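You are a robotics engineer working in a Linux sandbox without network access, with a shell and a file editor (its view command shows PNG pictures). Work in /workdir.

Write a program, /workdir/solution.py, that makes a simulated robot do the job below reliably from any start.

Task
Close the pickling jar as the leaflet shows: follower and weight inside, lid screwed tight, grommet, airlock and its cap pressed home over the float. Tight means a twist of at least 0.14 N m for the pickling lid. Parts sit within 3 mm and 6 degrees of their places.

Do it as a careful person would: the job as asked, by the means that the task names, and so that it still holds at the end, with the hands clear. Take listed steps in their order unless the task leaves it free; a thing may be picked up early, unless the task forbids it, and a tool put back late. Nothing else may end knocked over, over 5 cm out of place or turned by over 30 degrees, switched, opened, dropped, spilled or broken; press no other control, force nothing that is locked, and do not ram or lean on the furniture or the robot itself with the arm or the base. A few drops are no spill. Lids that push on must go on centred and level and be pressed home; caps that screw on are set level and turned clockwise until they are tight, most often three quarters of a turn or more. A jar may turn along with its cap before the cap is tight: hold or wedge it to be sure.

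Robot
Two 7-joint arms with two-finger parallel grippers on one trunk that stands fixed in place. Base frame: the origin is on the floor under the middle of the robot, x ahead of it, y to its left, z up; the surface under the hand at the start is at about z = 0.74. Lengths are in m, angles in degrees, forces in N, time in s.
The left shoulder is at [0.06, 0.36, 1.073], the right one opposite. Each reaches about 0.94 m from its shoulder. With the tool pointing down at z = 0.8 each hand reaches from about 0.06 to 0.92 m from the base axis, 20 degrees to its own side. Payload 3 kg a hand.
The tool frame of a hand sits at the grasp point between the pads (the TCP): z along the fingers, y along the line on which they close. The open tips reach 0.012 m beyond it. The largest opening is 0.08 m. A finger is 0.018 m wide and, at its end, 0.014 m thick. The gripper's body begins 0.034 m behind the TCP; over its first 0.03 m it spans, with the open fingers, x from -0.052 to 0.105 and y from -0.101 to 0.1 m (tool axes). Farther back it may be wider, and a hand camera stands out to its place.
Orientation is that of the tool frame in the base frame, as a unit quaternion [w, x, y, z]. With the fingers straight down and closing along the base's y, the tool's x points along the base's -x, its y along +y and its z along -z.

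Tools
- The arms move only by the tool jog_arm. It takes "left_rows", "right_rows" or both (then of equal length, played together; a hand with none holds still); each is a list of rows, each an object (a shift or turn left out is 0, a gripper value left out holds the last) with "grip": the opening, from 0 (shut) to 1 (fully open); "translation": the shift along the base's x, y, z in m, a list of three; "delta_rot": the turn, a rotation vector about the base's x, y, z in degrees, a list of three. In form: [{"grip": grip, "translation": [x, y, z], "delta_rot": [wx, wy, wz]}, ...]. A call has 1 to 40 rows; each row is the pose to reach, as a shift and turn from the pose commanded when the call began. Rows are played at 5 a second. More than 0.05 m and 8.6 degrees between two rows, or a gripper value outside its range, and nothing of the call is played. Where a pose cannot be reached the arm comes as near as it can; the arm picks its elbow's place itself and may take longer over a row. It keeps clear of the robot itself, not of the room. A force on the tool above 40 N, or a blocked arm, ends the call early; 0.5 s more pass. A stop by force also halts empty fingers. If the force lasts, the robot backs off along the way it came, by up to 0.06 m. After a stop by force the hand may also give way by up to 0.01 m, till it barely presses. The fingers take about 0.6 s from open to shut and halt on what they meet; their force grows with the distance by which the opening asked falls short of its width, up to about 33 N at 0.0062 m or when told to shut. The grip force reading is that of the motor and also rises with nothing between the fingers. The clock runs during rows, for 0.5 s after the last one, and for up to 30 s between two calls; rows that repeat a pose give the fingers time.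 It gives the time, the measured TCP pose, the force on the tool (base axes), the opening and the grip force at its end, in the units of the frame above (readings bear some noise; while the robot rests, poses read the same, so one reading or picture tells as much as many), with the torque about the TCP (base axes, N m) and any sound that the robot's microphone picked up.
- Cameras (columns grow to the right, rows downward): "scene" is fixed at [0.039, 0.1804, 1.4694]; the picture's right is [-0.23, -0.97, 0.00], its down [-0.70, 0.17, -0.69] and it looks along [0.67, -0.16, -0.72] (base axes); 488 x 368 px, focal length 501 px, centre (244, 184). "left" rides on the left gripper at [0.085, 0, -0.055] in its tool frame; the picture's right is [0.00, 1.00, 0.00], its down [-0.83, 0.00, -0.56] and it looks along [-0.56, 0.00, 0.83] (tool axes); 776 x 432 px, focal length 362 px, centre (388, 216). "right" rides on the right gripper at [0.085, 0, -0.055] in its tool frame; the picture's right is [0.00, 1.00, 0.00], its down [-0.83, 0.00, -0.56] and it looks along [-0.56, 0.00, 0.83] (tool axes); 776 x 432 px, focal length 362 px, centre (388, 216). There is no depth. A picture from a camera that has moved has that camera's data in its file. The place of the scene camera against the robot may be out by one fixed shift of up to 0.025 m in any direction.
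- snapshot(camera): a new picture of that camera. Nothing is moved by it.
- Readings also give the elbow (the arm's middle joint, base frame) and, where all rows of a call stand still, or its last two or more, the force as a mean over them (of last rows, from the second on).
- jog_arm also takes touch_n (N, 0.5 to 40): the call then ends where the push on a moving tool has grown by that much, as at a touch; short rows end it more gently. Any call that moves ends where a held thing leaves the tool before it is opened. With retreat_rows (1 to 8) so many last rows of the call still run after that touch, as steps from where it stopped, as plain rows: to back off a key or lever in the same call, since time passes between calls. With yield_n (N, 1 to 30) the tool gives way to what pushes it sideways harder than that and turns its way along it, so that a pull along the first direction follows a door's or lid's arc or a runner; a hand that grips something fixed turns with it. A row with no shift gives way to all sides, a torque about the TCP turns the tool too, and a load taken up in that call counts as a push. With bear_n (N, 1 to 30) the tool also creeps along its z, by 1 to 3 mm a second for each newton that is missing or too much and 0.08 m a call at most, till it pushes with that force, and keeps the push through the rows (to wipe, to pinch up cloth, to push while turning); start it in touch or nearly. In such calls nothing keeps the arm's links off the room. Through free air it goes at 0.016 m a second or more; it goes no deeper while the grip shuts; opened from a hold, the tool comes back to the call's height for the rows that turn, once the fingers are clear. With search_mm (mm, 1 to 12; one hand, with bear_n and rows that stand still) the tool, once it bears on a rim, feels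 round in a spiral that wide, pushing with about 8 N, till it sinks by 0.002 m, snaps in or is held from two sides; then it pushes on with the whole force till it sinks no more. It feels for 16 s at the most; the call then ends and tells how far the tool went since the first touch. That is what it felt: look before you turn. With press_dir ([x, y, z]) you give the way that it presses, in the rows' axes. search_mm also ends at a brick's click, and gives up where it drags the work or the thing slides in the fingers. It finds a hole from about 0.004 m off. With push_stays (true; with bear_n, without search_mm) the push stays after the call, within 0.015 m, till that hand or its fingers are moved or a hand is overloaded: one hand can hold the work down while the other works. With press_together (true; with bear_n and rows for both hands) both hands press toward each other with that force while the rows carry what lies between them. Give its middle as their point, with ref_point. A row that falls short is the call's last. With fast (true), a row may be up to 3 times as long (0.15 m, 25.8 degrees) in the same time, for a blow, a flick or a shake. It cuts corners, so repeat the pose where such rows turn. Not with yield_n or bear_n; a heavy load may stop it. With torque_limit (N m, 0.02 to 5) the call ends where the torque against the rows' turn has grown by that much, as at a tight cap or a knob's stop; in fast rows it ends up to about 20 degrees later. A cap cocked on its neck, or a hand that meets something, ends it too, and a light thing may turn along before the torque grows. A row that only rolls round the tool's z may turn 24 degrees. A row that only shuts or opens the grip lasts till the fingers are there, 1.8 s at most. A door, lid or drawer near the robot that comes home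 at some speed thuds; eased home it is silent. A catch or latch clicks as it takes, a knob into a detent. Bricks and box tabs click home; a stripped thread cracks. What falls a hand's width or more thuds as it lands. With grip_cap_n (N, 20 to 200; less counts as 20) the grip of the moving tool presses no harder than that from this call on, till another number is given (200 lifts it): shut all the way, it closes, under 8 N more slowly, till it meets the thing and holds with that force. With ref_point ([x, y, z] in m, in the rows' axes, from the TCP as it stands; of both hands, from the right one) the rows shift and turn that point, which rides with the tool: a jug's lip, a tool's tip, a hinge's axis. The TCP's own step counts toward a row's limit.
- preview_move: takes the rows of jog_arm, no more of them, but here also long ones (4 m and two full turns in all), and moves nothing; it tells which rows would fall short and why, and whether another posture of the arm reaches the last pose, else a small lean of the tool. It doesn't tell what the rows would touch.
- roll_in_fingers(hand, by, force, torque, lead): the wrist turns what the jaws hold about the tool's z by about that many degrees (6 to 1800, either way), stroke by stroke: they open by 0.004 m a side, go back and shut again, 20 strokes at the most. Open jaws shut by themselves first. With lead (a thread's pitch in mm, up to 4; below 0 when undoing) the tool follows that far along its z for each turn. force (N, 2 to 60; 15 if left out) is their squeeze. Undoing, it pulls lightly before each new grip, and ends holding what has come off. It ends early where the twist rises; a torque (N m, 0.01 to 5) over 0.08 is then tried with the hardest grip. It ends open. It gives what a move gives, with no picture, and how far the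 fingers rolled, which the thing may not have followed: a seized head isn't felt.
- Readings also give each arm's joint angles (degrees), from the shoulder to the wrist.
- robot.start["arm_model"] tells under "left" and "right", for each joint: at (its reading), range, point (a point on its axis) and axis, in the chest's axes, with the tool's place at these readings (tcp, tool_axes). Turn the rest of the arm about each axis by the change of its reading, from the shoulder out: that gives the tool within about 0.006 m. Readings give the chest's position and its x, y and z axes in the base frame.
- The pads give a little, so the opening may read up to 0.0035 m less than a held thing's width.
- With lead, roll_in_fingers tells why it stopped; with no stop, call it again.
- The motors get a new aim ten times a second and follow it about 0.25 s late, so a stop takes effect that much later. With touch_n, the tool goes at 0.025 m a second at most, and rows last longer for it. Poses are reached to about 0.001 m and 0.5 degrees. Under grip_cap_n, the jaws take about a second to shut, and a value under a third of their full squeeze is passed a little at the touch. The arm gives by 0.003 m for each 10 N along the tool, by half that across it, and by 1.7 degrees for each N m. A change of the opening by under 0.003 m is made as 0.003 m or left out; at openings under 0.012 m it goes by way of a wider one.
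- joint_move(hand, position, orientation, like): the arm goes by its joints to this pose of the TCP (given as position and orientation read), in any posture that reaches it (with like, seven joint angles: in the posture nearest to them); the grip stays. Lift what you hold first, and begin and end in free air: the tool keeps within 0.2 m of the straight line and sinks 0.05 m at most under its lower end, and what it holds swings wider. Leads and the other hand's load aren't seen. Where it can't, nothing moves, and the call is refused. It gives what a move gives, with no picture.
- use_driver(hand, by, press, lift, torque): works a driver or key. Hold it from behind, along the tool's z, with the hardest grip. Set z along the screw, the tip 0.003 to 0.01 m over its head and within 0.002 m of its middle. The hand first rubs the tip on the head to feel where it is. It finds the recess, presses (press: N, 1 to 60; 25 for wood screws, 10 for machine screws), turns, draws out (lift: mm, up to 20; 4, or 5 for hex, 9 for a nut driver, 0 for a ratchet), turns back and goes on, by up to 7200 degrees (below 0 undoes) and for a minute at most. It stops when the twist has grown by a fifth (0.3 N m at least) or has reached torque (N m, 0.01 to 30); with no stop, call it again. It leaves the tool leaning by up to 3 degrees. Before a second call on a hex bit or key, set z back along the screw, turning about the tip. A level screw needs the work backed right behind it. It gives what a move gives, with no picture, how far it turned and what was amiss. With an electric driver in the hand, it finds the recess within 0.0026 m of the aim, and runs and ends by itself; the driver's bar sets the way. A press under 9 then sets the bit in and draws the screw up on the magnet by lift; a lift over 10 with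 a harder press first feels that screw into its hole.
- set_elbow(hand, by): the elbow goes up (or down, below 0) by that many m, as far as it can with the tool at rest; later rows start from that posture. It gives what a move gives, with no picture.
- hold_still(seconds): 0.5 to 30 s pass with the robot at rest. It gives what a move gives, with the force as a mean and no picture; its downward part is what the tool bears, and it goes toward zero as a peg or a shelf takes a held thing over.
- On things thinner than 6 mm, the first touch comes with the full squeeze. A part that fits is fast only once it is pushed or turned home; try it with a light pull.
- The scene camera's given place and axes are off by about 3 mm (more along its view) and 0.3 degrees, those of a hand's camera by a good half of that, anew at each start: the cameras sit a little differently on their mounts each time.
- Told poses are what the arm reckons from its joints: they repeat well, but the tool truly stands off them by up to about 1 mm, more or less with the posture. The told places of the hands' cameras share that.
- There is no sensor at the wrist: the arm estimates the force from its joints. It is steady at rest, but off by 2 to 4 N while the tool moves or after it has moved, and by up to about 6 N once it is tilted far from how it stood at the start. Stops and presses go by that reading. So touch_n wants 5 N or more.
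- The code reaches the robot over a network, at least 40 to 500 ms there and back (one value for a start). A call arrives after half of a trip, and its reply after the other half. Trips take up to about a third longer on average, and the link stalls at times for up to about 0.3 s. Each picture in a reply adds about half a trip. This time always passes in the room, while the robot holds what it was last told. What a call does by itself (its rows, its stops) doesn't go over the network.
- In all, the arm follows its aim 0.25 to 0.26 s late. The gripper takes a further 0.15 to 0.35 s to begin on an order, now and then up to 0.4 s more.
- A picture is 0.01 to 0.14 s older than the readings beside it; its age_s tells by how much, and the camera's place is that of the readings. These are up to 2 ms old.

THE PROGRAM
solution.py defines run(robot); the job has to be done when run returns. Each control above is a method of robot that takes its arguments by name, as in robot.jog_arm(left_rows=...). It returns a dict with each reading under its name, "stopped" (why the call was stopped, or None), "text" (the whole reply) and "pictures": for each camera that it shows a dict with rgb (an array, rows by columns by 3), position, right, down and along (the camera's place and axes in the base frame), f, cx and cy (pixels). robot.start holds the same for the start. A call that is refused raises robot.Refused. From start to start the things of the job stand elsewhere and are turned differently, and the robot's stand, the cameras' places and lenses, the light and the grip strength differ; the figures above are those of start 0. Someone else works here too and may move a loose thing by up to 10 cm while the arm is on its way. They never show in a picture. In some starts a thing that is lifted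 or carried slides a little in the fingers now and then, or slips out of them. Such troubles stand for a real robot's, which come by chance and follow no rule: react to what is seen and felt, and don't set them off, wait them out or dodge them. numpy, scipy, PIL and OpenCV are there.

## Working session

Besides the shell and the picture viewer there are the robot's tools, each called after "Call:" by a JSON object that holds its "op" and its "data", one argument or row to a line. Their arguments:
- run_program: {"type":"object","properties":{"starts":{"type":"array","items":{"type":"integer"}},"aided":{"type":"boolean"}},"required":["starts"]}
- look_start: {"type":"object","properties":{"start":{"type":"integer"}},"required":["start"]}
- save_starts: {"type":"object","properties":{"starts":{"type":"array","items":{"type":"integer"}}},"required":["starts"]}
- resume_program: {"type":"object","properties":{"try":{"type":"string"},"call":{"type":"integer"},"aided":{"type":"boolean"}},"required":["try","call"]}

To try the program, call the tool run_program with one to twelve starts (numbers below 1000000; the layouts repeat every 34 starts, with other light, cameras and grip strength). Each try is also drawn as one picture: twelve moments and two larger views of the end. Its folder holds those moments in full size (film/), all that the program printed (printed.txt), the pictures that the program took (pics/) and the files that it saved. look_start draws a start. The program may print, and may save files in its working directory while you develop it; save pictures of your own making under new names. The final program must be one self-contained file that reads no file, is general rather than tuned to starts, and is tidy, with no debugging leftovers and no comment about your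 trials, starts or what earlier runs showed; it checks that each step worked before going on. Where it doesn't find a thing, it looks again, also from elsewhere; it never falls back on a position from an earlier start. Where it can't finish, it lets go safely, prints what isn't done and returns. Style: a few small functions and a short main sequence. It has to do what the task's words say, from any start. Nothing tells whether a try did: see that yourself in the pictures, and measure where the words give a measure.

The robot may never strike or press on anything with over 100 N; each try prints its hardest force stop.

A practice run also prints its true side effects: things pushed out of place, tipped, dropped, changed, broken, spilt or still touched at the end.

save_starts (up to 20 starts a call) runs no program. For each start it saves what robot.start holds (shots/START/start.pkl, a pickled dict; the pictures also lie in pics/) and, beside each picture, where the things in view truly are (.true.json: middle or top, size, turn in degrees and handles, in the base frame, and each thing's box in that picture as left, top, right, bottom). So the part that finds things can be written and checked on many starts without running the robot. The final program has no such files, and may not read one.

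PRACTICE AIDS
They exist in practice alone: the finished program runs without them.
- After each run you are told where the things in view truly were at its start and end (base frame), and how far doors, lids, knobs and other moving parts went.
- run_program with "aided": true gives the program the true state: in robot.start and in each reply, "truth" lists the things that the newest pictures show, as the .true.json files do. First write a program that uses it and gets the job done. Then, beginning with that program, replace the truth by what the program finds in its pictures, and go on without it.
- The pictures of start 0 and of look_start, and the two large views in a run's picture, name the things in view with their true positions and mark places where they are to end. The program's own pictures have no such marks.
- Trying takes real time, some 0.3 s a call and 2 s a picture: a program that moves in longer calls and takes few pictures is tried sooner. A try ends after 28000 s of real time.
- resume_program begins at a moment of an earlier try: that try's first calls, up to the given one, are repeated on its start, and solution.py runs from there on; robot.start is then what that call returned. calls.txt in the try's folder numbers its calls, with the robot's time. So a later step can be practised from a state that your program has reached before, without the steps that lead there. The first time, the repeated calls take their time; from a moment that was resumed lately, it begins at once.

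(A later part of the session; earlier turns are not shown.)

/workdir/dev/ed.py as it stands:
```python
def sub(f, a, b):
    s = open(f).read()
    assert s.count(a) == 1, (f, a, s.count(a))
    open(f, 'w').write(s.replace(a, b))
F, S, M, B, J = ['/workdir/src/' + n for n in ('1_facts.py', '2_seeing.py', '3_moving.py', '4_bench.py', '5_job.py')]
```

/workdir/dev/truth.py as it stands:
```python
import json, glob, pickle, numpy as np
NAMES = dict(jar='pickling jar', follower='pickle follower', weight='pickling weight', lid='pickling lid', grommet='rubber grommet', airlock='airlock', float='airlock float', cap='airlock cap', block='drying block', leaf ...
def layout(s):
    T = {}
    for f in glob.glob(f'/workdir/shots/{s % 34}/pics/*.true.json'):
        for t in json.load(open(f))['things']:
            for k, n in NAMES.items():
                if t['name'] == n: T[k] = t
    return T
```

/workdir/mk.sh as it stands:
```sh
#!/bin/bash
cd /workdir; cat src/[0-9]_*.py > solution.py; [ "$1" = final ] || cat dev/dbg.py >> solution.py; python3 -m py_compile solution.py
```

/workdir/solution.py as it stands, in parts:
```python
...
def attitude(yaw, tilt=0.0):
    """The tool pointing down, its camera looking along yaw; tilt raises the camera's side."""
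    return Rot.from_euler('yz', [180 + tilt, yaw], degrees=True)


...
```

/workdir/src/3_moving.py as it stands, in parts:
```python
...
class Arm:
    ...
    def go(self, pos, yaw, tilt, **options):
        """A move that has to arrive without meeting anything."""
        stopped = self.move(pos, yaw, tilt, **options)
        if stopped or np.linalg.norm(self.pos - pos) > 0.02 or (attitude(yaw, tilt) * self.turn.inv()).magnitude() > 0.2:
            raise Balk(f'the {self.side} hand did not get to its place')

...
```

```bash
cd /workdir; cat src/2_seeing.py; cat dev/dbg.py; cat dev/x35.py; cat dev/mkx.sh dev/sum.sh
```

```text
# ---------------------------------------------------------------- seeing

def sample(image, pixels):
    """The image's values at an array of (column, row) places; zero outside it."""
    flat = np.float32(pixels).reshape(-1, pixels.shape[-2], 2)
    return cv2.remap(image, flat, None, cv2.INTER_LINEAR).reshape(*pixels.shape[:-1], *image.shape[2:])


class View:
    """A hand camera's picture, with its colours and edges."""

    def __init__(self, picture, correction, hidden):
        self.eye = np.array(picture['position'], float) + correction
        self.axes = np.array([picture[key] for key in ('right', 'down', 'along')], float).T
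        self.focal, self.centre = picture['f'], np.array([picture['cx'], picture['cy']]) - 0.5
        rgb = cv2.GaussianBlur(np.float32(picture['rgb']), (0, 0), 0.7)
        lab = cv2.cvtColor(rgb / 255, cv2.COLOR_RGB2Lab)
        gx, gy = (cv2.Scharr(lab, -1, dx, 1 - dx, scale=1 / 32) for dx in (1, 0))
        self.gradients = np.dstack([(gx * gx).sum(2), (gx * gy).sum(2), (gy * gy).sum(2)])
        # The purple table serves as the reference for white balance and brightness.
        r, g, b = np.moveaxis(np.log(rgb + 8), -1, 0)
        tones = np.dstack([r - g, b - g, (r + g + b) / 3])
        purple = r + b - 2 * g > 0.17
        table = np.median(tones[purple], 0) if purple.mean() > 0.03 else np.array([0.1, 0.21, 4.8])
        u, v, self.light = np.moveaxis(tones - table + [0.09, 0.23, 0], -1, 0)
        self.hue, self.saturation = np.degrees(np.arctan2(v, u)), np.hypot(u, v)
        self.open = np.ones(g.shape, np.float32)
        for points in hidden:
            cv2.fillConvexPoly(self.open, self.hull(points), 0)

    def project(self, points):
        local = (points - self.eye) @ self.axes
        return self.centre + self.focal * local[..., :2] / np.maximum(local[..., 2:], 1e-3)

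    def hull(self, points):
        return cv2.convexHull(np.int32(self.project(points).round()))

    def mask(self, colour):
        (h0, h1), (s0, s1), (l0, l1) = colour
        return self.open * (((self.hue - h0) % 360 <= h1 - h0) & (s0 <= self.saturation) & (self.saturation <= s1)
                            & (l0 <= self.light) & (self.light <= l1))

    def plan(self, image, height):
        """The image as it lies on the search grid at this height."""
        return sample(image, self.project(level(height)))

    def edges(self, points, tangents):
        """How clearly an edge runs through each point along its tangent."""
        at = self.project(points)
        way = self.project(points + 1e-4 * tangents) - at
        u, v = np.moveaxis(way / (np.linalg.norm(way, axis=-1, keepdims=True) + 1e-9), -1, 0)
        xx, xy, yy = np.moveaxis(sample(self.gradients, at), -1, 0)
        across = np.maximum(v * v * xx - 2 * u * v * xy + u * u * yy, 0)
        return np.log1p(across / (1 + 4 * np.maximum(xx + yy - across, 0))) / 2


def share(views, colour, height):
    """Per grid cell at this height: the share of the views that show this colour there."""
    seen = sum(view.plan(view.open, height) for view in views)
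    return sum(view.plan(view.mask(colour), height) for view in views) / np.maximum(seen, 1)


def peak(score):
    return GRID[np.unravel_index(score.argmax(), score.shape)], score.max()


def zone_mean(image, zone):
    return cv2.filter2D(image, -1, np.float32(zone) / zone.sum(), borderType=cv2.BORDER_CONSTANT)


def ring_mean(image, inner, outer):
    k = np.arange(-int(outer / CELL) - 1, int(outer / CELL) + 2) * CELL
    radius = np.hypot(k, k[:, None])
    return zone_mean(image, (inner <= radius) & (radius <= outer))


def spot(name, views, height, radius, allowed):
    """Where at this height the colour of a part fills a disc of this radius best, and how well."""
    colour = share(views, PARTS[name].colour, height)
    score = ring_mean(colour, 0, 0.85 * radius) - 1.5 * ring_mean(colour, radius + 0.006, radius + 0.016)
    return peak(cv2.GaussianBlur(score, (0, 0), 1) * allowed)


def find_table(views):
    """Per grid cell: how far it lies inside the table's edge."""
    bare = cv2.erode(np.uint8(share(views, TABLE_COLOUR, TABLE) > 0.5), np.ones((5, 5)))
    patches, _ = cv2.findContours(bare, cv2.RETR_EXTERNAL, cv2.CHAIN_APPROX_SIMPLE)
    if not patches:
        raise Trouble('the table is not to be seen')
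    top = cv2.fillConvexPoly(np.zeros_like(bare), cv2.convexHull(max(patches, key=cv2.contourArea)), 1)
    return cv2.distanceTransform(np.pad(top, 1), cv2.DIST_L2, 3)[1:-1, 1:-1] * CELL


def find_leaflet(views):
    """The middle of the leaflet's lower edge and the way that it faces, or None."""
    paper, table = share(views, PAPER_COLOUR, TABLE), share(views, TABLE_COLOUR, TABLE)
    k = np.arange(-85, 86) * CELL
    leaflet, best = None, 0.3
    for angle in np.radians(np.arange(0, 360, 2)):
        ahead = k[:, None] * np.cos(angle) + k * np.sin(angle)
        aside = abs(k[:, None] * np.sin(angle) - k * np.cos(angle)) - LEAFLET_WIDTH / 2
        strip = abs(ahead + 0.012) < 0.012
        zones = (paper, strip & (aside < 0)), (table, (abs(ahead - 0.012) < 0.012) & (aside < 0)), \
            (table + 0.2, strip & (abs(aside - 0.015) < 0.015))
        score = np.prod([zone_mean(image, zone) for image, zone in zones], 0)
        if score.max() > best:
            edge, best = peak(score)
            leaflet = edge, np.array([np.cos(angle), np.sin(angle)])
    return leaflet


def outline(stack, eye):
    """Points on the edges that eye sees of a stack of parts, given as names and heights in mm, and their tangents."""
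    profiles = [(np.array(PARTS[name].profile) + [0, height]) / 1000 for name, height in stack]
    points, tangents, solid = [], [], np.zeros((2200, 500), np.uint8)
    for corners in profiles:
        cv2.fillPoly(solid, [np.int32(corners * 1e4)], 1)
        for (r0, z0), (r, z), (r1, z1) in zip(np.roll(corners, 1, 0), corners, np.roll(corners, -1, 0)):
            edge_on = abs(eye[2] - z) < 0.25 * np.hypot(*eye[:2]) and r < 0.95 * corners[:, 0].max()
            if r > 0 and not edge_on and abs(np.angle(complex(r1 - r, z1 - z) / complex(r - r0, z - z0))) > 0.7:
                a = np.linspace(0, 2 * np.pi, int(30 + 2500 * r), endpoint=False)
                points.append(np.c_[r * np.cos(a), r * np.sin(a), np.full(len(a), z)])
                tangents.append(np.c_[-np.sin(a), np.cos(a), np.zeros(len(a))])
            grazing = (r - (r1 - r) / (z1 - z) * (z - eye[2])) / np.hypot(*eye[:2]) if z1 > z + 0.003 else 2
            for a in np.arctan2(eye[1], eye[0]) + np.arccos(grazing) * np.array([1, -1]) if abs(grazing) < 1 else ():
                low, high = np.array([[r * np.cos(a), r * np.sin(a), z], [r1 * np.cos(a), r1 * np.sin(a), z1]])
                points.append(np.linspace(low, high, int((z1 - z) / 0.002) + 2)[1:-1])
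                tangents.append(np.tile(unit(high - low), (len(points[-1]), 1)))
    points, tangents = np.vstack(points), np.vstack(tangents)
    rays = (eye - points) / np.linalg.norm(eye - points, axis=1, keepdims=True)
    x, y, z = np.moveaxis(points[:, None] + rays[:, None] * np.arange(0.001, 0.2, 0.001)[:, None], -1, 0)
    seen = ~sample(cv2.erode(solid, np.ones((5, 5))), np.dstack([np.hypot(x, y), z]) * 1e4).any(1)
    return np.array([points[seen], tangents[seen]])


Match = namedtuple('Match', 'foot turn clarity colour extent')


def match(name, views, foot, spread, turn=Rot.identity(), squeeze=1.0, load=()):
    """Fit a part's edges to the views, searching by spread along its x, y, z (mm) and about its y (degrees)."""
    spread, pivot = np.array(spread, float), UP * PARTS[name].grip[1] / 1000
    pixel = 1000 * min(np.linalg.norm(view.eye - foot - pivot) / view.focal for view in views)
    steps, oval = np.array([1.5 * pixel, 1.5 * pixel, 2.5 * pixel, 3]), np.array([squeeze ** -0.3, squeeze, 1])

    def poses(shifts):
        turns = turn * Rot.from_euler('y', shifts[:, 3:], degrees=True)
        return foot + turn.apply(shifts[:, :3] / 1000 + pivot) - turns.apply(pivot), turns

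    def outlines(shift):
        feet, turns = poses(shift[None])
        return [oval * outline([(name, 0), *load], turns[0].inv().apply(view.eye - feet[0]) / oval) for view in views]

    def scores(shifts):
        feet, turns = poses(shifts)
        axes = turns.inv().as_matrix()
        return np.mean([view.edges(feet[:, None] + points @ axes, tangents @ axes).mean(1)
                        for view, (points, tangents) in zip(views, shapes)], 0)

    shapes = outlines(np.zeros(4))
    grid = np.stack(np.meshgrid(*[np.arange(-n, n + 1) for n in spread // steps]), -1).reshape(-1, 4) * steps
    rough = np.concatenate([scores(grid[i:i + 1000]) for i in range(0, len(grid), 1000)])
    best, free = grid[rough.argmax()], np.diag(steps)[spread > 0]
    shapes = outlines(best)
    simplex = np.vstack([np.zeros(len(free)), 0.6 * np.eye(len(free))])
    fine = minimize(lambda x: -scores((best + x @ free)[None])[0], simplex[0], method='Nelder-Mead',
                    options=dict(initial_simplex=simplex, xatol=0.02, fatol=1e-3))
    feet, turns = poses((best + fine.x @ free)[None])
    colours = [coloured(name, view, feet[0] + turns[0].apply(points)) for view, (points, _) in zip(views, shapes)]
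    extent = sum(len(np.unique((points - UP * 0.001) // 0.004, axis=0)) for points, _ in shapes)
    return Match(feet[0], turns[0], -fine.fun, np.mean(colours), extent)


def clearest(fits, margin=0.0):
    """The clearest of several fits; the others have to beat the first by the margin."""
    fits = list(fits)
    return max(fits, key=lambda fit: fit.clarity + margin * (fit is fits[0]))


def match_fallen(name, views, middle, last_axis):
    """Of all ways in which a part can stand or lie round this point, the one that explains the most edges."""
    radii, heights = np.transpose(PARTS[name].profile)
    heart, fits = UP * np.average(heights, weights=radii) / 1000, []
    for lean in [0, *LEANS[name]]:
        for heading in range(0, 360 if lean % 180 else 1, 15):
            turn = Rot.from_euler('yz', [lean, heading], degrees=True)
            spread = (7, 5, 7, 0) if lean % 180 else (5, 5, heights.max() / 2 + 3, 0)
            if turn.apply(UP)[:2] @ last_axis[:2] > -0.6:  # left on edge, it doesn't turn about by itself
                fits.append(match(name, views, middle - turn.apply(heart), spread, turn))
    chance = 0.45 * clearest(fits).clarity
    best = max(fits, key=lambda fit: (fit.clarity - chance) * fit.extent)
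    axis = best.turn.apply(UP)
    top = best.foot + size(name)[1] * axis
    if name == 'float' and abs(axis[2]) < 0.5 and brightness(views, top, axis) < brightness(views, best.foot, -axis):
        return best._replace(foot=top, turn=best.turn * Rot.from_euler('y', 180, degrees=True))  # its open end is dark
    return best


def brightness(views, point, normal):
    """How bright a point of a surface is in the view that faces it best."""
    view = max(views, key=lambda view: unit(view.eye - point) @ normal)
    return sample(view.light, view.project(point[None])).item()


def coloured(name, view, points):
    """The share of the picture round these points that has the part's colour."""
    inside = cv2.fillConvexPoly(np.zeros_like(view.open), view.hull(points), 1)
    return (inside * view.mask(PARTS[name].colour)).sum() / max((inside * view.open).sum(), 1)




# ======== development wrapper ========
import pickle as _pickle, time as _time, traceback as _tb
_LOG = open('log.txt', 'w'); _T = {}; _N = [0]; _PIC = []; _MAX = [10 ** 9]
_NAMES = dict(jar='pickling jar', follower='pickle follower', weight='pickling weight', lid='pickling lid', grommet='rubber grommet', airlock='airlock', float='airlock float', cap='airlock cap', block='drying block')
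def _p(*a): print(*a, file=_LOG, flush=True)
def _upd(o):
    for t in o.get('truth', []):
        for k, n in _NAMES.items():
            if t['name'] == n: _T[k] = t
class _Robot:
    def __init__(s, r): s._r, s.start, s.Refused = r, r.start, r.Refused; _upd(r.start)
    def __getattr__(s, f):
        def call(**k):
            if _N[0] >= _MAX[0]: raise SystemExit(0)
            try: o = getattr(s._r, f)(**k)
            except s.Refused as e: _p('REFUSED', f, {a: np.round(b, 3).tolist() if not isinstance(b, str) else b for a, b in k.items() if 'rows' not in a}, str(e)[:600]); raise
            _N[0] += 1; _upd(o)
            extra = [l for l in o['text'].split('\n') if not l.startswith(('clock', 'left_', 'right_', 'chest', 'stops so far')) and 'joints allow' not in l]
            if f == 'snapshot': _p(f'#{_N[0]} snap', o.get('heard') or ''); return o
            if f == 'hold_still' and not extra: return o
            side = 'right' if 'right_rows' in k or k.get('hand') == 'right' else 'left'
            g = lambda key: o[f'{side}_{key}']
            m = Rot.from_quat(np.roll(g('orientation'), -1)).as_matrix()
            opts = {a: b for a, b in k.items() if 'rows' not in a} if f != 'joint_move' else 'SWING'
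            _p(f'#{_N[0]} {o["clock"]:.1f} {side[0]} {g("position")} yaw {np.degrees(np.arctan2(-m[0,1], m[1,1])):.1f} tilt {np.degrees(np.arcsin(m[2,0])):.1f},{np.degrees(np.arcsin(m[2,1])):.1f} F {g("force")} Tz {g("wrist_torque")[2]} w {g("width")} g {g("grasp_force")} E {np.round(g("elbow"), 2).tolist()} J {np.round(g("joint angles")).astype(int).tolist()}', opts or '', *[e[:260] for e in extra])
            return o
        return call
def _wrap(name, show=None):
    f = globals().get(name)
    if f is None: return
    def g(*a, **k):
        if not show: _p('>>', name, *[x for x in a if isinstance(x, str)], *[f'gap {x.gap*1000:.0f} {x.arm.side} yaw {x.yaw:.0f} tilt {x.tilt}' for x in a if isinstance(x, Grasp)])
        try: r = f(*a, **k)
        except Trouble as t:
            if not getattr(t, 'seen', 0): _p('!! TROUBLE', name, t); t.seen = 1
            raise
        if show: show(r, *a, **k)
        return r
    globals()[name] = g
    for k, v in FASTENING.items():
        if v is f: FASTENING[k] = g
def _match(r, name, views, foot, spread, turn=Rot.identity(), squeeze=1, load=()):
    if _QUIET[0]: return
    t = _T.get(name); tr = ''
    if t: tr = f" | truth err {np.round((r.foot + r.turn.apply(UP * size(name)[1] / 2) - t['centre']) * 1000, 1)} tilt {t['tilt']}"
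    _p(f'     match {name}{"+%s@%s" % load[-1] if load else ""} x{len(views)} s{spread[0]} {np.round(r.foot, 4)} d {np.round(turn.inv().apply(r.foot - foot) * 1000, 1)} lean {(turn.inv() * r.turn).as_rotvec(degrees=True)[1]:.1f} clar {r.clarity:.2f} col {r.colour:.2f}{tr}')
_wrap('match', _match)
_seek = Bench.seek
def _seek2(b, name, views):
    r = _seek(b, name, views); _p(f'     seek {name} x{len(views)} {np.round(r, 3)} truth', _T.get(name)); return r
Bench.seek = _seek2
_QUIET = [0]
_mf = match_fallen
def match_fallen(name, views, middle, last):
    _QUIET[0] = 1; r = _mf(name, views, middle, last); _QUIET[0] = 0
    _p('     fallen', np.round(r.turn.as_euler('YZY', degrees=True) if 0 else r.turn.apply(UP), 2)); _match(r, name, views, middle, (0,), r.turn); return r
_wrap('find_leaflet', lambda r, *a: _p('     leaflet', r))
for _f in 'install calibrate take set_down put_back line_up drop_in feel_in put_on find_on_jar screw press recover withdraw look_round stand_up inspect shift hand_over lay_down'.split(): _wrap(_f)
_wrap('felt_twist', lambda r, arm: _p(f'     twist {r:.2f} jar', _T.get('jar', {}).get('yaw'), 'lid', _T.get('lid', {}).get('yaw')))
_wrap('calibrate', lambda r, b, arm, name: _p('     correction', np.round(arm.correction * 1000, 2)))
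_print = print
def print(*a, **k):
    if 'file' in k or not str(a[0]).startswith('Trouble'): _print(*a, **k)
    if 'file' not in k: _p('PRINT', *a)
_run = run
def run(robot):
    try: _run(_Robot(robot))
    except Exception as e: _p(_tb.format_exc()); _print('CRASH', repr(e)); raise SystemExit(1) from None
    _p('END', {k: (t['centre'], t['tilt']) for k, t in _T.items()})


def topple(bench, name):
    """Lay an upright part on its side with the program's own moves."""
    grasp = bench.best_grasp(name, bench.arms, (-25, -20))
    if grasp.gap < 0.003: return False
    arm = grasp.arm
    take(bench, name, grasp)
    arm.hold = arm.hold._replace(lean=90 if name != 'follower' else 100)
    pos, _, tilt = arm.placing(0 * UP, 0)
    lift = UP * (pos[2] - grasp_point(name, 0 * UP, 0, tilt)[2] + ROOM)
    for foot in bench.places(name, bench.clearing(name, arm)):
        yaw = bench.landing(name, foot + lift, arm, arm.bearing(foot) + arm.sideways, tilt) if bench.room(name, foot) > 0.035 else None
        if yaw is not None:
            set_down(bench, arm, foot, yaw)
            return True
    put_back(bench, arm)
    return False


def shove(bench, name):
    grasp = bench.best_grasp('jar', bench.arms, bench.tilts('jar'))
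    _p('==== JAR', grasp.gap, grasp.arm.side, grasp.yaw, grasp.tilt)
    for foot in bench.places('jar', bench.feet['jar']):
        if apart(foot, bench.feet['jar']) > 0.04 and bench.imagine(feet={**bench.feet, 'jar': foot}).reaching(0.02):
            yaw = bench.landing('jar', foot, *grasp[1:])
            if yaw is not None:
                shift(bench, 'jar', grasp, foot, yaw)
                return _p('==== JAR MOVED to', foot, _T.get('jar'))


def run(robot):
    global stand_up, STOOP
    bench = Bench(robot)
    recover(bench)
    for arm in bench.reaching(ROOM): calibrate(bench, arm, 'follower')
    k = int(round(robot.start['truth'][0]['centre'][0] * 1000))
    for name in ORDER[1:]:
        if name in [('follower', 'float'), ('airlock', 'cap'), ('grommet', 'airlock', 'float')][k % 3]:
            try:
                _p('==== CASE', name)
                clear_way(bench)
                if topple(bench, name):
                    _p('==== TIPPED', _T.get(name))
                    real, plain = stand_up, Bench.grasps
                    def first(bench, name, seen):
                        global stand_up
                        stand_up = real
                        Bench.grasps = lambda b, n, f, a, t=(0,): plain(b, n, f, a, (12, 20) if len(t) == 9 else t)
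                        try: return real(bench, name, seen)
                        finally: Bench.grasps = plain
                    stand_up = first
                    try: recover(bench)
                    finally: stand_up = real
                    _p('==== RESULT', name, _T.get(name))
            except Trouble as t:
                _p('==== FAILED', name, t, _T.get(name))
                try: recover(bench)
                except Trouble: pass
        if name == ('float', 'cap')[k % 2]:
            try: shove(bench, name)
            except Trouble as t:
                _p('==== FAILED jar', t)
                try: recover(bench)
                except Trouble: pass
        if not install(bench, name): break
    withdraw(bench)
    print('done', bench.stack)
#!/bin/bash
# usage: mkx.sh experiment.py  -> solution.py = src + experiment (redefines run) + logger
cd /workdir; cat src/[0-9]_*.py > solution.py
python3 - >> solution.py <<'P'
import pickle
s=pickle.load(open('/workdir/shots/3/start.pkl','rb'))
print('_MODEL =', repr(s['arm_model']))
P
cat "$1" dev/dbg.py >> solution.py; python3 -m py_compile solution.py
#!/bin/bash
for r in runs/$1_*; do echo "$r: $(grep -h '^!!' $r/log.txt | cut -c12-70 | uniq -c | tr -s ' ' | tr '\n' ';')"; echo "   heard: $(grep -oE '^#[0-9]+|heard: (snap|pop|thud|click|crack)[a-z, ]{0,6}' $r/log.txt | grep -B1 heard | grep -v '^--' | tr '\n' ' ' | sed 's/heard: //g') | twists $(grep -h '  twist' $r/log.txt | awk '{printf "%s ", $2}') | searches $(grep -c search_mm $r/log.txt)"; grep -h "hardest" $r/log.txt | tail -1 | grep -oE "hardest.*"; done
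```

```bash
cd /workdir; PYTHONPATH=dev python3 - <<'P'
from ed import *
sub(M, """        if stopped or np.linalg.norm(self.pos - pos) > 0.02 or (attitude(yaw, tilt) * self.turn.inv()).magnitude() > 0.2:
""", """        askew = (attitude(yaw, tilt) * self.turn.inv()).magnitude()
        if stopped or np.linalg.norm(self.pos - pos) > 0.02 or askew > 0.2:
""")
P
awk 'length>120 {print FILENAME": "FNR": "length}' src/*.py; ./mk.sh final; diff <(cat src_055/[0-9]_*.py) solution.py; cat dev/rounds.py | head -80
```

```text
3a4
> from contextlib import suppress
42,43c43,46
< LEANS = dict(follower=[123], weight=[90], lid=[90, 180], grommet=[54, 90, 180], airlock=[90], float=[90, 180],
<              cap=[90, 180])
---
> LEANS = dict(follower=[123], weight=[90], lid=[90, 180], grommet=[54, 90, 180], airlock=[90, 180],
>              float=[90, 180], cap=[90, 180])
> # How many degrees off such an angle, or off upright, a part may be let go and still settle there.
> SWAY = dict(jar=10, follower=45, weight=45, lid=45, grommet=22, airlock=8, float=22, cap=45)
61,62c64,65
< class Refusal(Trouble):
<     """The robot did not take an order."""
---
> class Balk(Trouble):
>     """The arm did not take an order, or did not get where it was told to."""
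180,182c183,185
< def spot(name, views, height, allowed):
<     """Where at this height the colour of a part fills a disc of its size best, and how well."""
<     radius, colour = size(name)[0], share(views, PARTS[name].colour, height)
---
> def spot(name, views, height, radius, allowed):
>     """Where at this height the colour of a part fills a disc of this radius best, and how well."""
>     colour = share(views, PARTS[name].colour, height)
342,343c345,347
< # A thing in the fingers: its foot in tool axes, the tool's tilt that sets it upright, and where it came from.
< Hold = namedtuple('Hold', 'name offset tilt origin')
---
> # A thing in the fingers: its foot in tool axes, the tool's tilt that sets it upright, where it came from,
> # and the angle from upright at which it is to be left.
> Hold = namedtuple('Hold', 'name offset tilt origin lean', defaults=[0])
376c380
<             raise Refusal(refusal) from refusal
---
>             raise Balk(refusal) from refusal
405c409
<     def go(self, pos, *turn, **options):
---
>     def go(self, pos, yaw, tilt, **options):
407,408c411,414
<         if self.move(pos, *turn, **options) or np.linalg.norm(self.pos - pos) > 0.02:
<             raise Trouble(f'the {self.side} hand did not get to its place')
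---
>         stopped = self.move(pos, yaw, tilt, **options)
>         askew = (attitude(yaw, tilt) * self.turn.inv()).magnitude()
>         if stopped or np.linalg.norm(self.pos - pos) > 0.02 or askew > 0.2:
>             raise Balk(f'the {self.side} hand did not get to its place')
414c420
<     def travel(self, pos, yaw, tilt=0.0, opening=None):
---
>     def travel(self, pos, yaw, tilt=0.0, opening=None, over=TRAVEL):
417c423
<         height = max(pos[2], self.pos[2] if short else TRAVEL)
---
>         height = max(pos[2], self.pos[2] if short else over)
419c425
<         self.go([*pos[:2], height], yaw, tilt, opening)
---
>         self.go([*pos[:2], height], yaw, tilt, opening=opening)
434c440
<             self.go(self.pos + 0.06 * (UP + unit(self.shoulder - self.pos)))
---
>             self.go(self.pos + 0.06 * (UP + unit(self.shoulder - self.pos)), self.yaw, self.tilt)
439,440c445,447
<         except Refusal:
<             stopped = self.move(pos, yaw, tilt)
---
>         except Balk:
>             via = pos - HUB * (attitude(yaw, tilt).apply(UP) + UP)
>             stopped = self.move(via, self.yaw, 0) or self.move(via, yaw, 0) or self.move(pos, yaw, tilt)
464,466c471,473
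<         """The pose in which the held thing is at this foot: as upright as the hand can tilt, or on edge if upturned."""
<         name, offset, upright, _ = self.hold
<         for tilt in np.linspace(upright - np.sign(upright) * (92 if abs(upright) > 140 else 0), 0, 100):
---
>         """The pose in which the held thing is at this place, as near to its lean as the hand can tilt."""
>         name, offset, upright, _, lean = self.hold
>         for tilt in np.linspace(upright - np.sign(upright) * lean, 0, 100):
470c477
<         return foot + pos, yaw, tilt
---
>         return foot + (pos * UP if lean else pos), yaw, tilt
508a516
> STOOP = -25  # gripped with this tilt, a lying part can be tipped the farthest
579c587
<         foot = resting(name, spot(name, views, height, self.vacant())[0]) if near is None else near
---
>         foot = resting(name, spot(name, views, height, size(name)[0], self.vacant())[0]) if near is None else near
595c603,604
<             xy, score = spot(name, views, height, in_sight & no_picture & (propped | (height < TABLE + 0.042)))
---
>             allowed = in_sight & no_picture & (propped | (height < TABLE + 0.042))
>             xy, score = spot(name, views, height, max(size(name) * [1, 0.45]), allowed)
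642,643c651,654
<         if slack < 0:
<             return slack
---
>         return slack if slack < 0 else min(slack, self.clearance(name, arm, pos, turn))
> 
>     def clearance(self, name, arm, pos, turn):
>         """How near the hand and arm come at this pose to the table, or to any thing but the named one."""
651c662,673
<         return min(slack, gaps.min(), hand[:len(HAND), 2].min() - TABLE, (balls[:, 2] - radii).min() - TABLE)
---
>         return min(gaps.min(), hand[:len(HAND), 2].min() - TABLE, (balls[:, 2] - radii).min() - TABLE)
> 
>     def passage(self, arm, pos, yaw, tilt):
>         """The lowest height at which the held thing can go straight to over this pose with room to spare, or None."""
>         name = arm.hold.name
>         way = [(xy, attitude(*angles)) for xy, angles in np.linspace([arm.pos[:2], (arm.yaw, arm.tilt)],
>                                                                      [pos[:2], (yaw, tilt)], 25)]
>         for height in np.arange(pos[2], TRAVEL + 0.015, 0.015):
>             if all(self.clearance(name, arm, np.r_[xy, height], turn) > 0.015 + 0.7 * max(size(name))
>                    and arm.slack(np.r_[xy, height], turn.apply(UP)) > 0 for xy, turn in way):
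>                 return height
>         return None
660a683,686
>     def tilts(self, name):
>         """The tilts to grip a thing with; once the airlock is on it, the jar can only be taken from the side."""
>         return (80,) if name == 'jar' and 'grommet' in self.stack and 'airlock' not in self.feet else TILTS
> 
696c722
<         return 1 if name != 'airlock' and fits(self.arms, TILTS) else 2
---
>         return 1 if name != 'airlock' and fits(self.arms, self.tilts(name)) else 2
700,701d725
<         if name == 'airlock':
<             return [resting(name, self.block)]
704c728
<         return (resting(name, xy) for xy in cells if self.room(name, resting(name, xy)) > 2 * ROOM)
---
>         return (foot for foot in np.c_[cells, np.full(len(cells), TABLE)] if self.room(name, foot) > 2 * ROOM)
722a747,761
>     def lifters(self, name):
>         """The arms that can stand a fallen part up; the airlock stands only in its block."""
>         return [arm for arm in self.arms
>                 if name != 'airlock' or self.landing(name, self.block, arm, 0, STOOP + 90) is not None]
> 
>     def laying(self, name, foot, arm, tilt):
>         """A yaw at which the arm can leave the held part lying there with room for a better grip, or None."""
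>         if self.room(name, foot) < size(name)[1] / 2:
>             return None
>         regrips = list(self.grasps(name, foot, self.lifters(name), [STOOP]))
>         ways = [(min(grasp.gap, again.gap - ROOM), grasp.yaw) for grasp in self.grasps(name, foot, [arm], [tilt])
>                 for again in regrips if np.cos(np.radians(again.yaw - grasp.yaw)) * np.sign(arm.hold.tilt) > 0.99]
>         gap, yaw = max(ways, default=(0, None))
>         return yaw if gap > ROOM else None
> 
732c771
<             grasp = self.best_grasp(name, self.arms, TILTS)
---
>             grasp = self.best_grasp(name, self.arms, self.tilts(name))
743c782
<             return ('grommet' not in self.stack or 'airlock' in self.feet) and (target == 'jar' or grade == 2)
---
>             return target == 'jar' or grade == 2
786c825
<     name, offset, tilt, _ = arm.hold
---
>     name, offset, tilt, *_ = arm.hold
800a840,848
> def carry(bench, arm, pos, yaw, tilt=0.0):
>     """Bring the held thing to a pose: low over the table, where a fall does little harm, or else by a high swing."""
>     if height := bench.passage(arm, pos, yaw, tilt):
>         with suppress(Balk):
>             return arm.travel(pos, yaw, tilt, over=height)
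>     arm.face(pos, yaw, tilt)
>     arm.travel(pos, yaw, tilt)
> 
> 
818,819c866
<         arm.face(foot, *arm.placing(foot, yaw)[1:])
<         arm.travel(*arm.placing(foot + 0.04 * UP, yaw))
---
>         carry(bench, arm, *arm.placing(foot + 0.04 * UP, yaw))
821c868
<     if not feel_in(arm, foot, yaw, BLOCK_HEIGHT - BLOCK_FLOOR if name == 'airlock' else 0):
---
>     if not feel_in(arm, foot, yaw, BLOCK_HEIGHT - BLOCK_FLOOR if foot[2] > TABLE + 0.001 else 0):
828,835c875,887
<     """Leave the held thing where it came from, or as near to there as can be."""
<     name, _, _, origin = arm.hold
<     pos, _, tilt = arm.placing(0 * UP, 0)
<     lift = UP * (pos[2] - grasp_point(name, 0 * UP, 0, tilt)[2] + ROOM)
<     for foot in bench.places(name, origin):
<         yaw = bench.landing(name, foot + lift, arm, arm.bearing(foot) + arm.sideways, tilt)
<         if yaw is not None:
<             return set_down(bench, bench.use(arm), foot, yaw)
---
>     """Leave the held thing near where it came from: upright if can be, else lying ready for a better grip."""
>     name, _, upright, origin, _ = arm.hold
>     for lean in (0, *LEANS.get(name, ())):
>         arm.hold = arm.hold._replace(lean=lean)
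>         pos, _, tilt = arm.placing(0 * UP, 0)
>         if abs(abs(upright - tilt) - lean) > SWAY[name]:
>             continue
>         lift = UP * (pos[2] - grasp_point(name, 0 * UP, 0, tilt)[2] + ROOM)
>         for foot in bench.places(name, origin) if lean or name != 'airlock' else [resting(name, bench.block)]:
>             yaw = (bench.laying(name, foot + lift, arm, tilt) if lean else
>                    bench.landing(name, foot + lift, arm, arm.bearing(foot) + arm.sideways, tilt))
>             if yaw is not None:
>                 return set_down(bench, bench.use(arm), foot, yaw)
892c944
<         left = max(upright(grasp) - 55, -25 - upright(grasp), 0) + 0.05 * abs(grasp.tilt)
---
>         left = max(upright(grasp) - 55, -25 - upright(grasp), 40 * (grasp.arm not in lifters)) + 0.05 * abs(grasp.tilt)
895c947
<     axis = seen.turn.apply(UP)
---
>     axis, lifters = seen.turn.apply(UP), bench.lifters(name)
903c955
<     grasp = max(scene.grasps(name, foot, bench.arms, (*TILTS, -25)), key=merit)
---
>     grasp = max(scene.grasps(name, foot, bench.arms, (*TILTS, STOOP)), key=merit)
939,941c991,997
<     if apart(bench.use(arm).pos, jar) > 0.1 and not arm.hold:
<         arm.face(jar, yaw, 0)
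<     arm.travel(aside if arm.slack(aside) > 0 else above, yaw, opening=None if arm.hold else 0.08)
---
>     pos = aside if bench.use(arm).slack(aside) > 0 else above
>     if arm.hold:
>         carry(bench, arm, pos, yaw)
>     else:
>         if apart(arm.pos, jar) > 0.1:
>             arm.face(jar, yaw, 0)
>         arm.travel(pos, yaw, opening=0.08)
"""Abstract simulator of the recovery rounds: planning is real, motion and physics are idealised."""
from scenes import *
import lib
TIP_OK=dict(follower=50,weight=50,lid=55,grommet=28,airlock=12,float=22,cap=55)
W={}
def _pose(arm,pos,yaw,tilt): arm.pos,arm.yaw,arm.tilt,arm.turn=pos,yaw,tilt,attitude(yaw,tilt)
def _hover(bench,name,foot,grasp):
    if grasp.gap<0: raise Trouble(f'no hand can get at the {name} ({grasp.gap*1000:.0f})')
    bench.arm=grasp.arm; W['log'].append(f'[{name[:3]} {grasp.arm.side[0]} t{grasp.tilt} g{grasp.gap*1000:.0f}')
def _seize(name,foot,grasp): _pose(grasp.arm,grasp_point(name,foot,grasp.yaw,grasp.tilt),grasp.yaw,grasp.tilt)
def _take(bench,name,grasp):
    foot=bench.feet[name]; _hover(bench,name,foot,grasp); _seize(name,foot,grasp); arm=grasp.arm; bench.handled=name
    arm.hold=Hold(name,arm.turn.inv().apply(foot-arm.pos),grasp.tilt,foot)
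def lying(name,xy,lean,heading):
    return Match(np.r_[xy[:2],TABLE+underside(name,lean)],Rot.from_euler('yz',[lean,heading],degrees=True),1,1,1)
def _set_down(bench,arm,foot,yaw):
    name=arm.hold.name; _pose(arm,*arm.placing(foot,yaw))
    axis=(arm.turn*attitude(0,arm.hold.tilt).inv()).apply(UP); real=arm.pos+arm.turn.apply(arm.hold.offset); arm.hold=None
    lean=np.degrees(np.arccos(np.clip(axis[2],-1,1))); W['log'].append(f'->{np.round(foot[:2],2)} t{arm.tilt:.0f} lean{lean:.0f}]')
    bench.feet[name]=foot
    if name==W['name']:
        rest=0 if lean<TIP_OK[name] else min(LEANS[name],key=lambda l:abs(l-lean))
        W['part']=lying(name,real,rest,np.degrees(np.arctan2(axis[1],axis[0]))); W['lean']=rest
lib.hover,lib.seize,lib.take,lib.set_down=_hover,_seize,_take,_set_down
Arm.park=lambda s:None
def setup(k,name,seed):
    r=np.random.default_rng([k,ORDER.index(name),seed]); b=bench_of(k); d=pickle.load(open(f'/workdir/dev/scenes/stages{k}.pkl','rb'))[name]
    b.feet,b.stack,b.arm=dict(d['feet']),list(d['stack']),b.arms[d['arm']]; origin=b.feet.pop(name)
    while True:
        t=r.choice([0,1,r.random()]); c=origin+t*(b.feet['jar']-origin)+np.r_[r.normal(0,0.045,2),0]
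        lean,heading=r.choice(LEANS[name]),r.uniform(0,360); axis=Rot.from_euler('yz',[lean,heading],degrees=True).apply(UP)
        foot=resting('x',c-axis*size(name)[1]/2); i=np.unravel_index(apart(GRID,c).argmin(),GRID.shape[:2])
        thin=size(name)[0]*(1-abs(axis[2]))*0.3
        if b.inland[i]>0.02 and min(b.room(name,foot),b.room(name,foot+axis*[1,1,0]*size(name)[1]))>0: break
    W.update(name=name,part=lying(name,foot,lean,heading),lean=lean,log=[f'{np.round(c[:2],3)} lean {lean} hd {heading:.0f}:'])
    return b
def case(k,name,seed):
    b=setup(k,name,seed); res='LOOP'
    for n in range(6):
        b.feet.pop(name,None)
        try: lib.stand_up(b,name,W['part'])
        except Trouble as t: res='DEAD'; W['log'].append(str(t)); break
        if W['lean']==0: res='ok'; break
    if res=='ok':
        for _ in range(8):
            plan=next(filter(None,(b.plan_shift(m,q) for m in ORDER if m in b.feet for q in (0.014,0.008))),None)
            if not plan: break
            lib.shift(b,*plan)
        if b.best_grasp(name,b.builders()).gap<0: res='STUCK'
    return res,n+1,W['log']
if __name__=='__main__':
    half=int(sys.argv[1]); seed=int(sys.argv[2])
    for name in sys.argv[3:]:
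        for k in range(half,34,2):
            t=time.time(); res,n,log=case(k,name,seed); print(res,name,k,seed,'n',n,f'{time.time()-t:.0f}s',*log,flush=True)
```

```bash
cd /workdir; cat dev/lib.py | head -20; nproc; cd dev; (timeout 300 python3 rounds.py 0 1 follower float cap grommet | cut -d' ' -f1,2 | sort | uniq -c); cd ..; dev/mkx.sh dev/x35.py
```

```text
import sys, re, json, glob, pickle, time, numpy as np, cv2
sys.path.insert(0,'/workdir/dev')
exec(''.join(open(f).read() for f in sorted(glob.glob('/workdir/src/[0-9]_*.py'))))
from truth import layout
class Fake:
    class Refused(Exception): pass
    def __init__(s, n): s.start = pickle.load(open(f'/workdir/shots/{n % 34}/start.pkl','rb'))
def load_view(f, corr=np.zeros(3), hidden=None):
    d=json.load(open(f[:-4]+'.json')); d['rgb']=cv2.imread(f)[...,::-1]
    if hidden is None:
        A=np.array([d['right'],d['down'],d['along']]).T; C=np.array([[0,1,0],[-.83,0,-.56],[-.56,0,.83]]).T
        turn=Rot.from_matrix(A@C.T); pos=np.array(d['position'])-turn.apply([.085,0,-.055])
        hidden=[pos+turn.apply(p) for p in fingers(0.08)]
    return View(d,corr,hidden)
def parse(run):
    """Per picture: file, context, correction, pose, and the matches logged after it."""
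    pics=[f for f in sorted(glob.glob(run+'/pics/*.png'),key=lambda f:int(f.split('/')[-1].split('_')[0])) if not f.split('/')[-1].startswith('000')]
    nums=lambda s: np.array(re.findall(r'-?\d+\.?\d*(?:e[-+]?\d+)?',s),float)
    out=[]; ctx=''; corr={'l':np.zeros(3),'r':np.zeros(3)}; last=None
    for l in open(run+'/log.txt'):
2
      1 DEAD float
      1 DEAD follower
      6 ok cap
     16 ok float
     16 ok follower
```

Call:
{"op": "run_program", "data": {
  "starts": [12,29,3,8,21,17],
  "aided": true
}}

```text
start 12: the program ran to its end; ended at 1930 s after 640 calls; force stops 0; side effects: none; picture: runs/058_start12/film.png
truly, at the start (base frame, m): pickling jar middle [0.576, 0.038, 0.81], turned -23.0 degrees; pickle follower middle [0.794, 0.122, 0.755], turned 36.0 degrees; pickling weight middle [0.696, 0.145, 0.749], turned -87.0 degrees; airlock float middle [0.394, 0.039, 0.755], turned -43.0 degrees; pickling lid middle [0.735, -0.082, 0.751], turned -18.0 degrees; rubber grommet middle [0.406, -0.111, 0.749], turned -19.0 degrees; airlock middle [0.407, -0.043, 0.777], turned -169.0 degrees; airlock cap middle [0.522, 0.193, 0.746], turned 36.0 degrees; pickling jar leaflet middle [0.649, -0.271, 0.873], turned -171.0 degrees; drying block middle [0.407, -0.043, 0.75], turned -169.0 degrees
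truly, at the end (base frame, m): pickling jar middle [0.576, 0.038, 0.81], turned -23.0 degrees; pickle follower middle [0.422, 0.16, 0.752], turned -19.0 degrees; pickling weight middle [0.696, 0.145, 0.749], turned -87.0 degrees; airlock float middle [0.394, 0.039, 0.755], turned -43.0 degrees; pickling lid middle [0.735, -0.082, 0.751], turned -18.0 degrees; rubber grommet middle [0.406, -0.111, 0.749], turned -19.0 degrees; airlock middle [0.407, -0.043, 0.777], turned -169.0 degrees; airlock cap middle [0.522, 0.193, 0.746], turned 36.0 degrees
done ['jar']

start 29: the program ran to its end; ended at 2360 s after 986 calls; force stops 0; side effects: none; picture: runs/058_start29/film.png
truly, at the start (base frame, m): pickling jar middle [0.697, -0.116, 0.81], turned 16.0 degrees; pickle follower middle [0.846, -0.026, 0.755], turned 112.0 degrees; pickling weight middle [0.633, -0.006, 0.749], turned -172.0 degrees; airlock float middle [0.691, -0.235, 0.755], turned -178.0 degrees; pickling lid middle [0.744, 0.039, 0.751], turned 34.0 degrees; rubber grommet middle [0.791, -0.164, 0.749], turned -97.0 degrees; airlock middle [0.52, -0.04, 0.777], turned 169.0 degrees; airlock cap middle [0.59, 0.081, 0.746], turned 60.0 degrees; pickling jar leaflet middle [0.644, -0.38, 0.873], turned -175.0 degrees; drying block middle [0.52, -0.04, 0.75], turned 169.0 degrees
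truly, at the end (base frame, m): pickling jar middle [0.749, -0.095, 0.81], turned -55.0 degrees; pickle follower middle [0.749, -0.095, 0.863], turned 112.0 degrees; pickling weight middle [0.749, -0.095, 0.861], turned -102.0 degrees; airlock float middle [0.749, -0.095, 0.929], turned -6.0 degrees; pickling lid middle [0.749, -0.095, 0.878], turned 177.0 degrees; rubber grommet middle [0.749, -0.095, 0.89], turned -97.0 degrees; airlock middle [0.749, -0.095, 0.916], turned -99.0 degrees; airlock cap middle [0.749, -0.095, 0.946], turned 6.0 degrees
done ['jar', 'follower', 'weight', 'lid', 'grommet', 'airlock', 'float', 'cap']

start 3: the program ran to its end; ended at 2556 s after 1071 calls; force stops 0; side effects: none; picture: runs/058_start3/film.png
truly, at the start (base frame, m): pickling jar middle [0.641, 0.03, 0.81], turned -138.0 degrees; pickle follower middle [0.494, 0.02, 0.755], turned -140.0 degrees; pickling weight middle [0.361, 0.055, 0.749], turned -77.0 degrees; airlock float middle [0.644, -0.061, 0.755], turned -52.0 degrees; pickling lid middle [0.842, 0.063, 0.751], turned -98.0 degrees; rubber grommet middle [0.699, 0.119, 0.749], turned 172.0 degrees; airlock middle [0.437, -0.088, 0.777], turned -176.0 degrees; airlock cap middle [0.344, -0.016, 0.746], turned 33.0 degrees; pickling jar leaflet middle [0.627, -0.297, 0.873], turned -175.0 degrees; drying block middle [0.437, -0.088, 0.75], turned -176.0 degrees
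truly, at the end (base frame, m): pickling jar middle [0.69, 0.024, 0.81], turned -162.0 degrees; pickle follower middle [0.69, 0.025, 0.863], turned 65.0 degrees; pickling weight middle [0.69, 0.026, 0.861], turned -139.0 degrees; airlock float middle [0.69, 0.024, 0.929], turned -133.0 degrees; pickling lid middle [0.69, 0.024, 0.878], turned -86.0 degrees; rubber grommet middle [0.69, 0.024, 0.89], turned 17.0 degrees; airlock middle [0.69, 0.024, 0.916], turned 34.0 degrees; airlock cap middle [0.69, 0.024, 0.946], turned -32.0 degrees
done ['jar', 'follower', 'weight', 'lid', 'grommet', 'airlock', 'float', 'cap']

start 8: the program ran to its end; ended at 820 s after 266 calls; force stops 0; side effects: none; picture: runs/058_start8/film.png
truly, at the start (base frame, m): pickling jar middle [0.826, -0.104, 0.81], turned -105.0 degrees; pickle follower middle [0.857, 0.088, 0.755], turned 171.0 degrees; pickling weight middle [0.504, 0.096, 0.749], turned 47.0 degrees; airlock float middle [0.638, 0.066, 0.755], turned 128.0 degrees; pickling lid middle [0.708, 0.017, 0.751], turned 109.0 degrees; rubber grommet middle [0.496, -0.147, 0.749], turned 24.0 degrees; airlock middle [0.581, -0.136, 0.777], turned -165.0 degrees; airlock cap middle [0.447, -0.054, 0.746], turned -24.0 degrees; pickling jar leaflet middle [0.678, -0.318, 0.873], turned -171.0 degrees; drying block middle [0.581, -0.136, 0.75], turned -165.0 degrees
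truly, at the end (base frame, m): pickling jar middle [0.779, -0.097, 0.81], turned -104.0 degrees; pickle follower middle [0.923, 0.118, 0.755], turned 174.0 degrees; pickling weight middle [0.504, 0.096, 0.749], turned 47.0 degrees; airlock float middle [0.638, 0.066, 0.755], turned 128.0 degrees; pickling lid middle [0.708, 0.017, 0.751], turned 109.0 degrees; rubber grommet middle [0.496, -0.147, 0.749], turned 24.0 degrees; airlock middle [0.581, -0.136, 0.777], turned -165.0 degrees; airlock cap middle [0.447, -0.054, 0.746], turned -24.0 degrees
done ['jar']

start 21: the program ran to its end; ended at 2241 s after 979 calls; force stops 0; side effects: none; picture: runs/058_start21/film.png
truly, at the start (base frame, m): pickling jar middle [0.704, 0.127, 0.81], turned -20.0 degrees; pickle follower middle [0.473, -0.124, 0.755], turned -174.0 degrees; pickling weight middle [0.495, 0.093, 0.749], turned 97.0 degrees; airlock float middle [0.408, 0.137, 0.755], turned -123.0 degrees; pickling lid middle [0.702, 0.012, 0.751], turned 27.0 degrees; rubber grommet middle [0.358, 0.051, 0.749], turned -70.0 degrees; airlock middle [0.465, -0.04, 0.777], turned 150.0 degrees; airlock cap middle [0.301, 0.16, 0.746], turned 4.0 degrees; pickling jar leaflet middle [0.492, -0.284, 0.873], turned 178.0 degrees
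truly, at the end (base frame, m): pickling jar middle [0.764, 0.129, 0.81], turned -90.0 degrees; pickle follower middle [0.764, 0.131, 0.863], turned 128.0 degrees; pickling weight middle [0.764, 0.131, 0.861], turned -34.0 degrees; airlock float middle [0.765, 0.129, 0.929], turned -72.0 degrees; pickling lid middle [0.764, 0.129, 0.878], turned -24.0 degrees; rubber grommet middle [0.764, 0.129, 0.89], turned 135.0 degrees; airlock middle [0.764, 0.129, 0.916], turned 165.0 degrees; airlock cap middle [0.764, 0.129, 0.946], turned -65.0 degrees
done ['jar', 'follower', 'weight', 'lid', 'grommet', 'airlock', 'float', 'cap']

start 17: the program ran to its end; ended at 2098 s after 749 calls; force stops 0; side effects: none; picture: runs/058_start17/film.png
truly, at the start (base frame, m): pickling jar middle [0.594, 0.122, 0.81], turned -79.0 degrees; pickle follower middle [0.706, -0.033, 0.755], turned 163.0 degrees; pickling weight middle [0.476, -0.122, 0.749], turned -44.0 degrees; airlock float middle [0.45, -0.031, 0.755], turned -16.0 degrees; pickling lid middle [0.714, 0.122, 0.751], turned -141.0 degrees; rubber grommet middle [0.605, -0.1, 0.749], turned -70.0 degrees; airlock middle [0.364, -0.091, 0.777], turned -144.0 degrees; airlock cap middle [0.447, 0.117, 0.746], turned -124.0 degrees; pickling jar leaflet middle [0.557, -0.294, 0.873], turned -179.0 degrees; drying block middle [0.364, -0.091, 0.75], turned -144.0 degrees
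truly, at the end (base frame, m): pickling jar middle [0.594, 0.122, 0.81], turned -79.0 degrees; pickle follower middle [0.737, -0.055, 0.752], turned -170.0 degrees; pickling weight middle [0.476, -0.122, 0.749], turned -44.0 degrees; airlock float middle [0.45, -0.031, 0.755], turned -16.0 degrees; pickling lid middle [0.714, 0.122, 0.751], turned -141.0 degrees; rubber grommet middle [0.605, -0.1, 0.749], turned -70.0 degrees; airlock middle [0.364, -0.091, 0.777], turned -144.0 degrees; airlock cap middle [0.447, 0.117, 0.746], turned -124.0 degrees
done ['jar']
```

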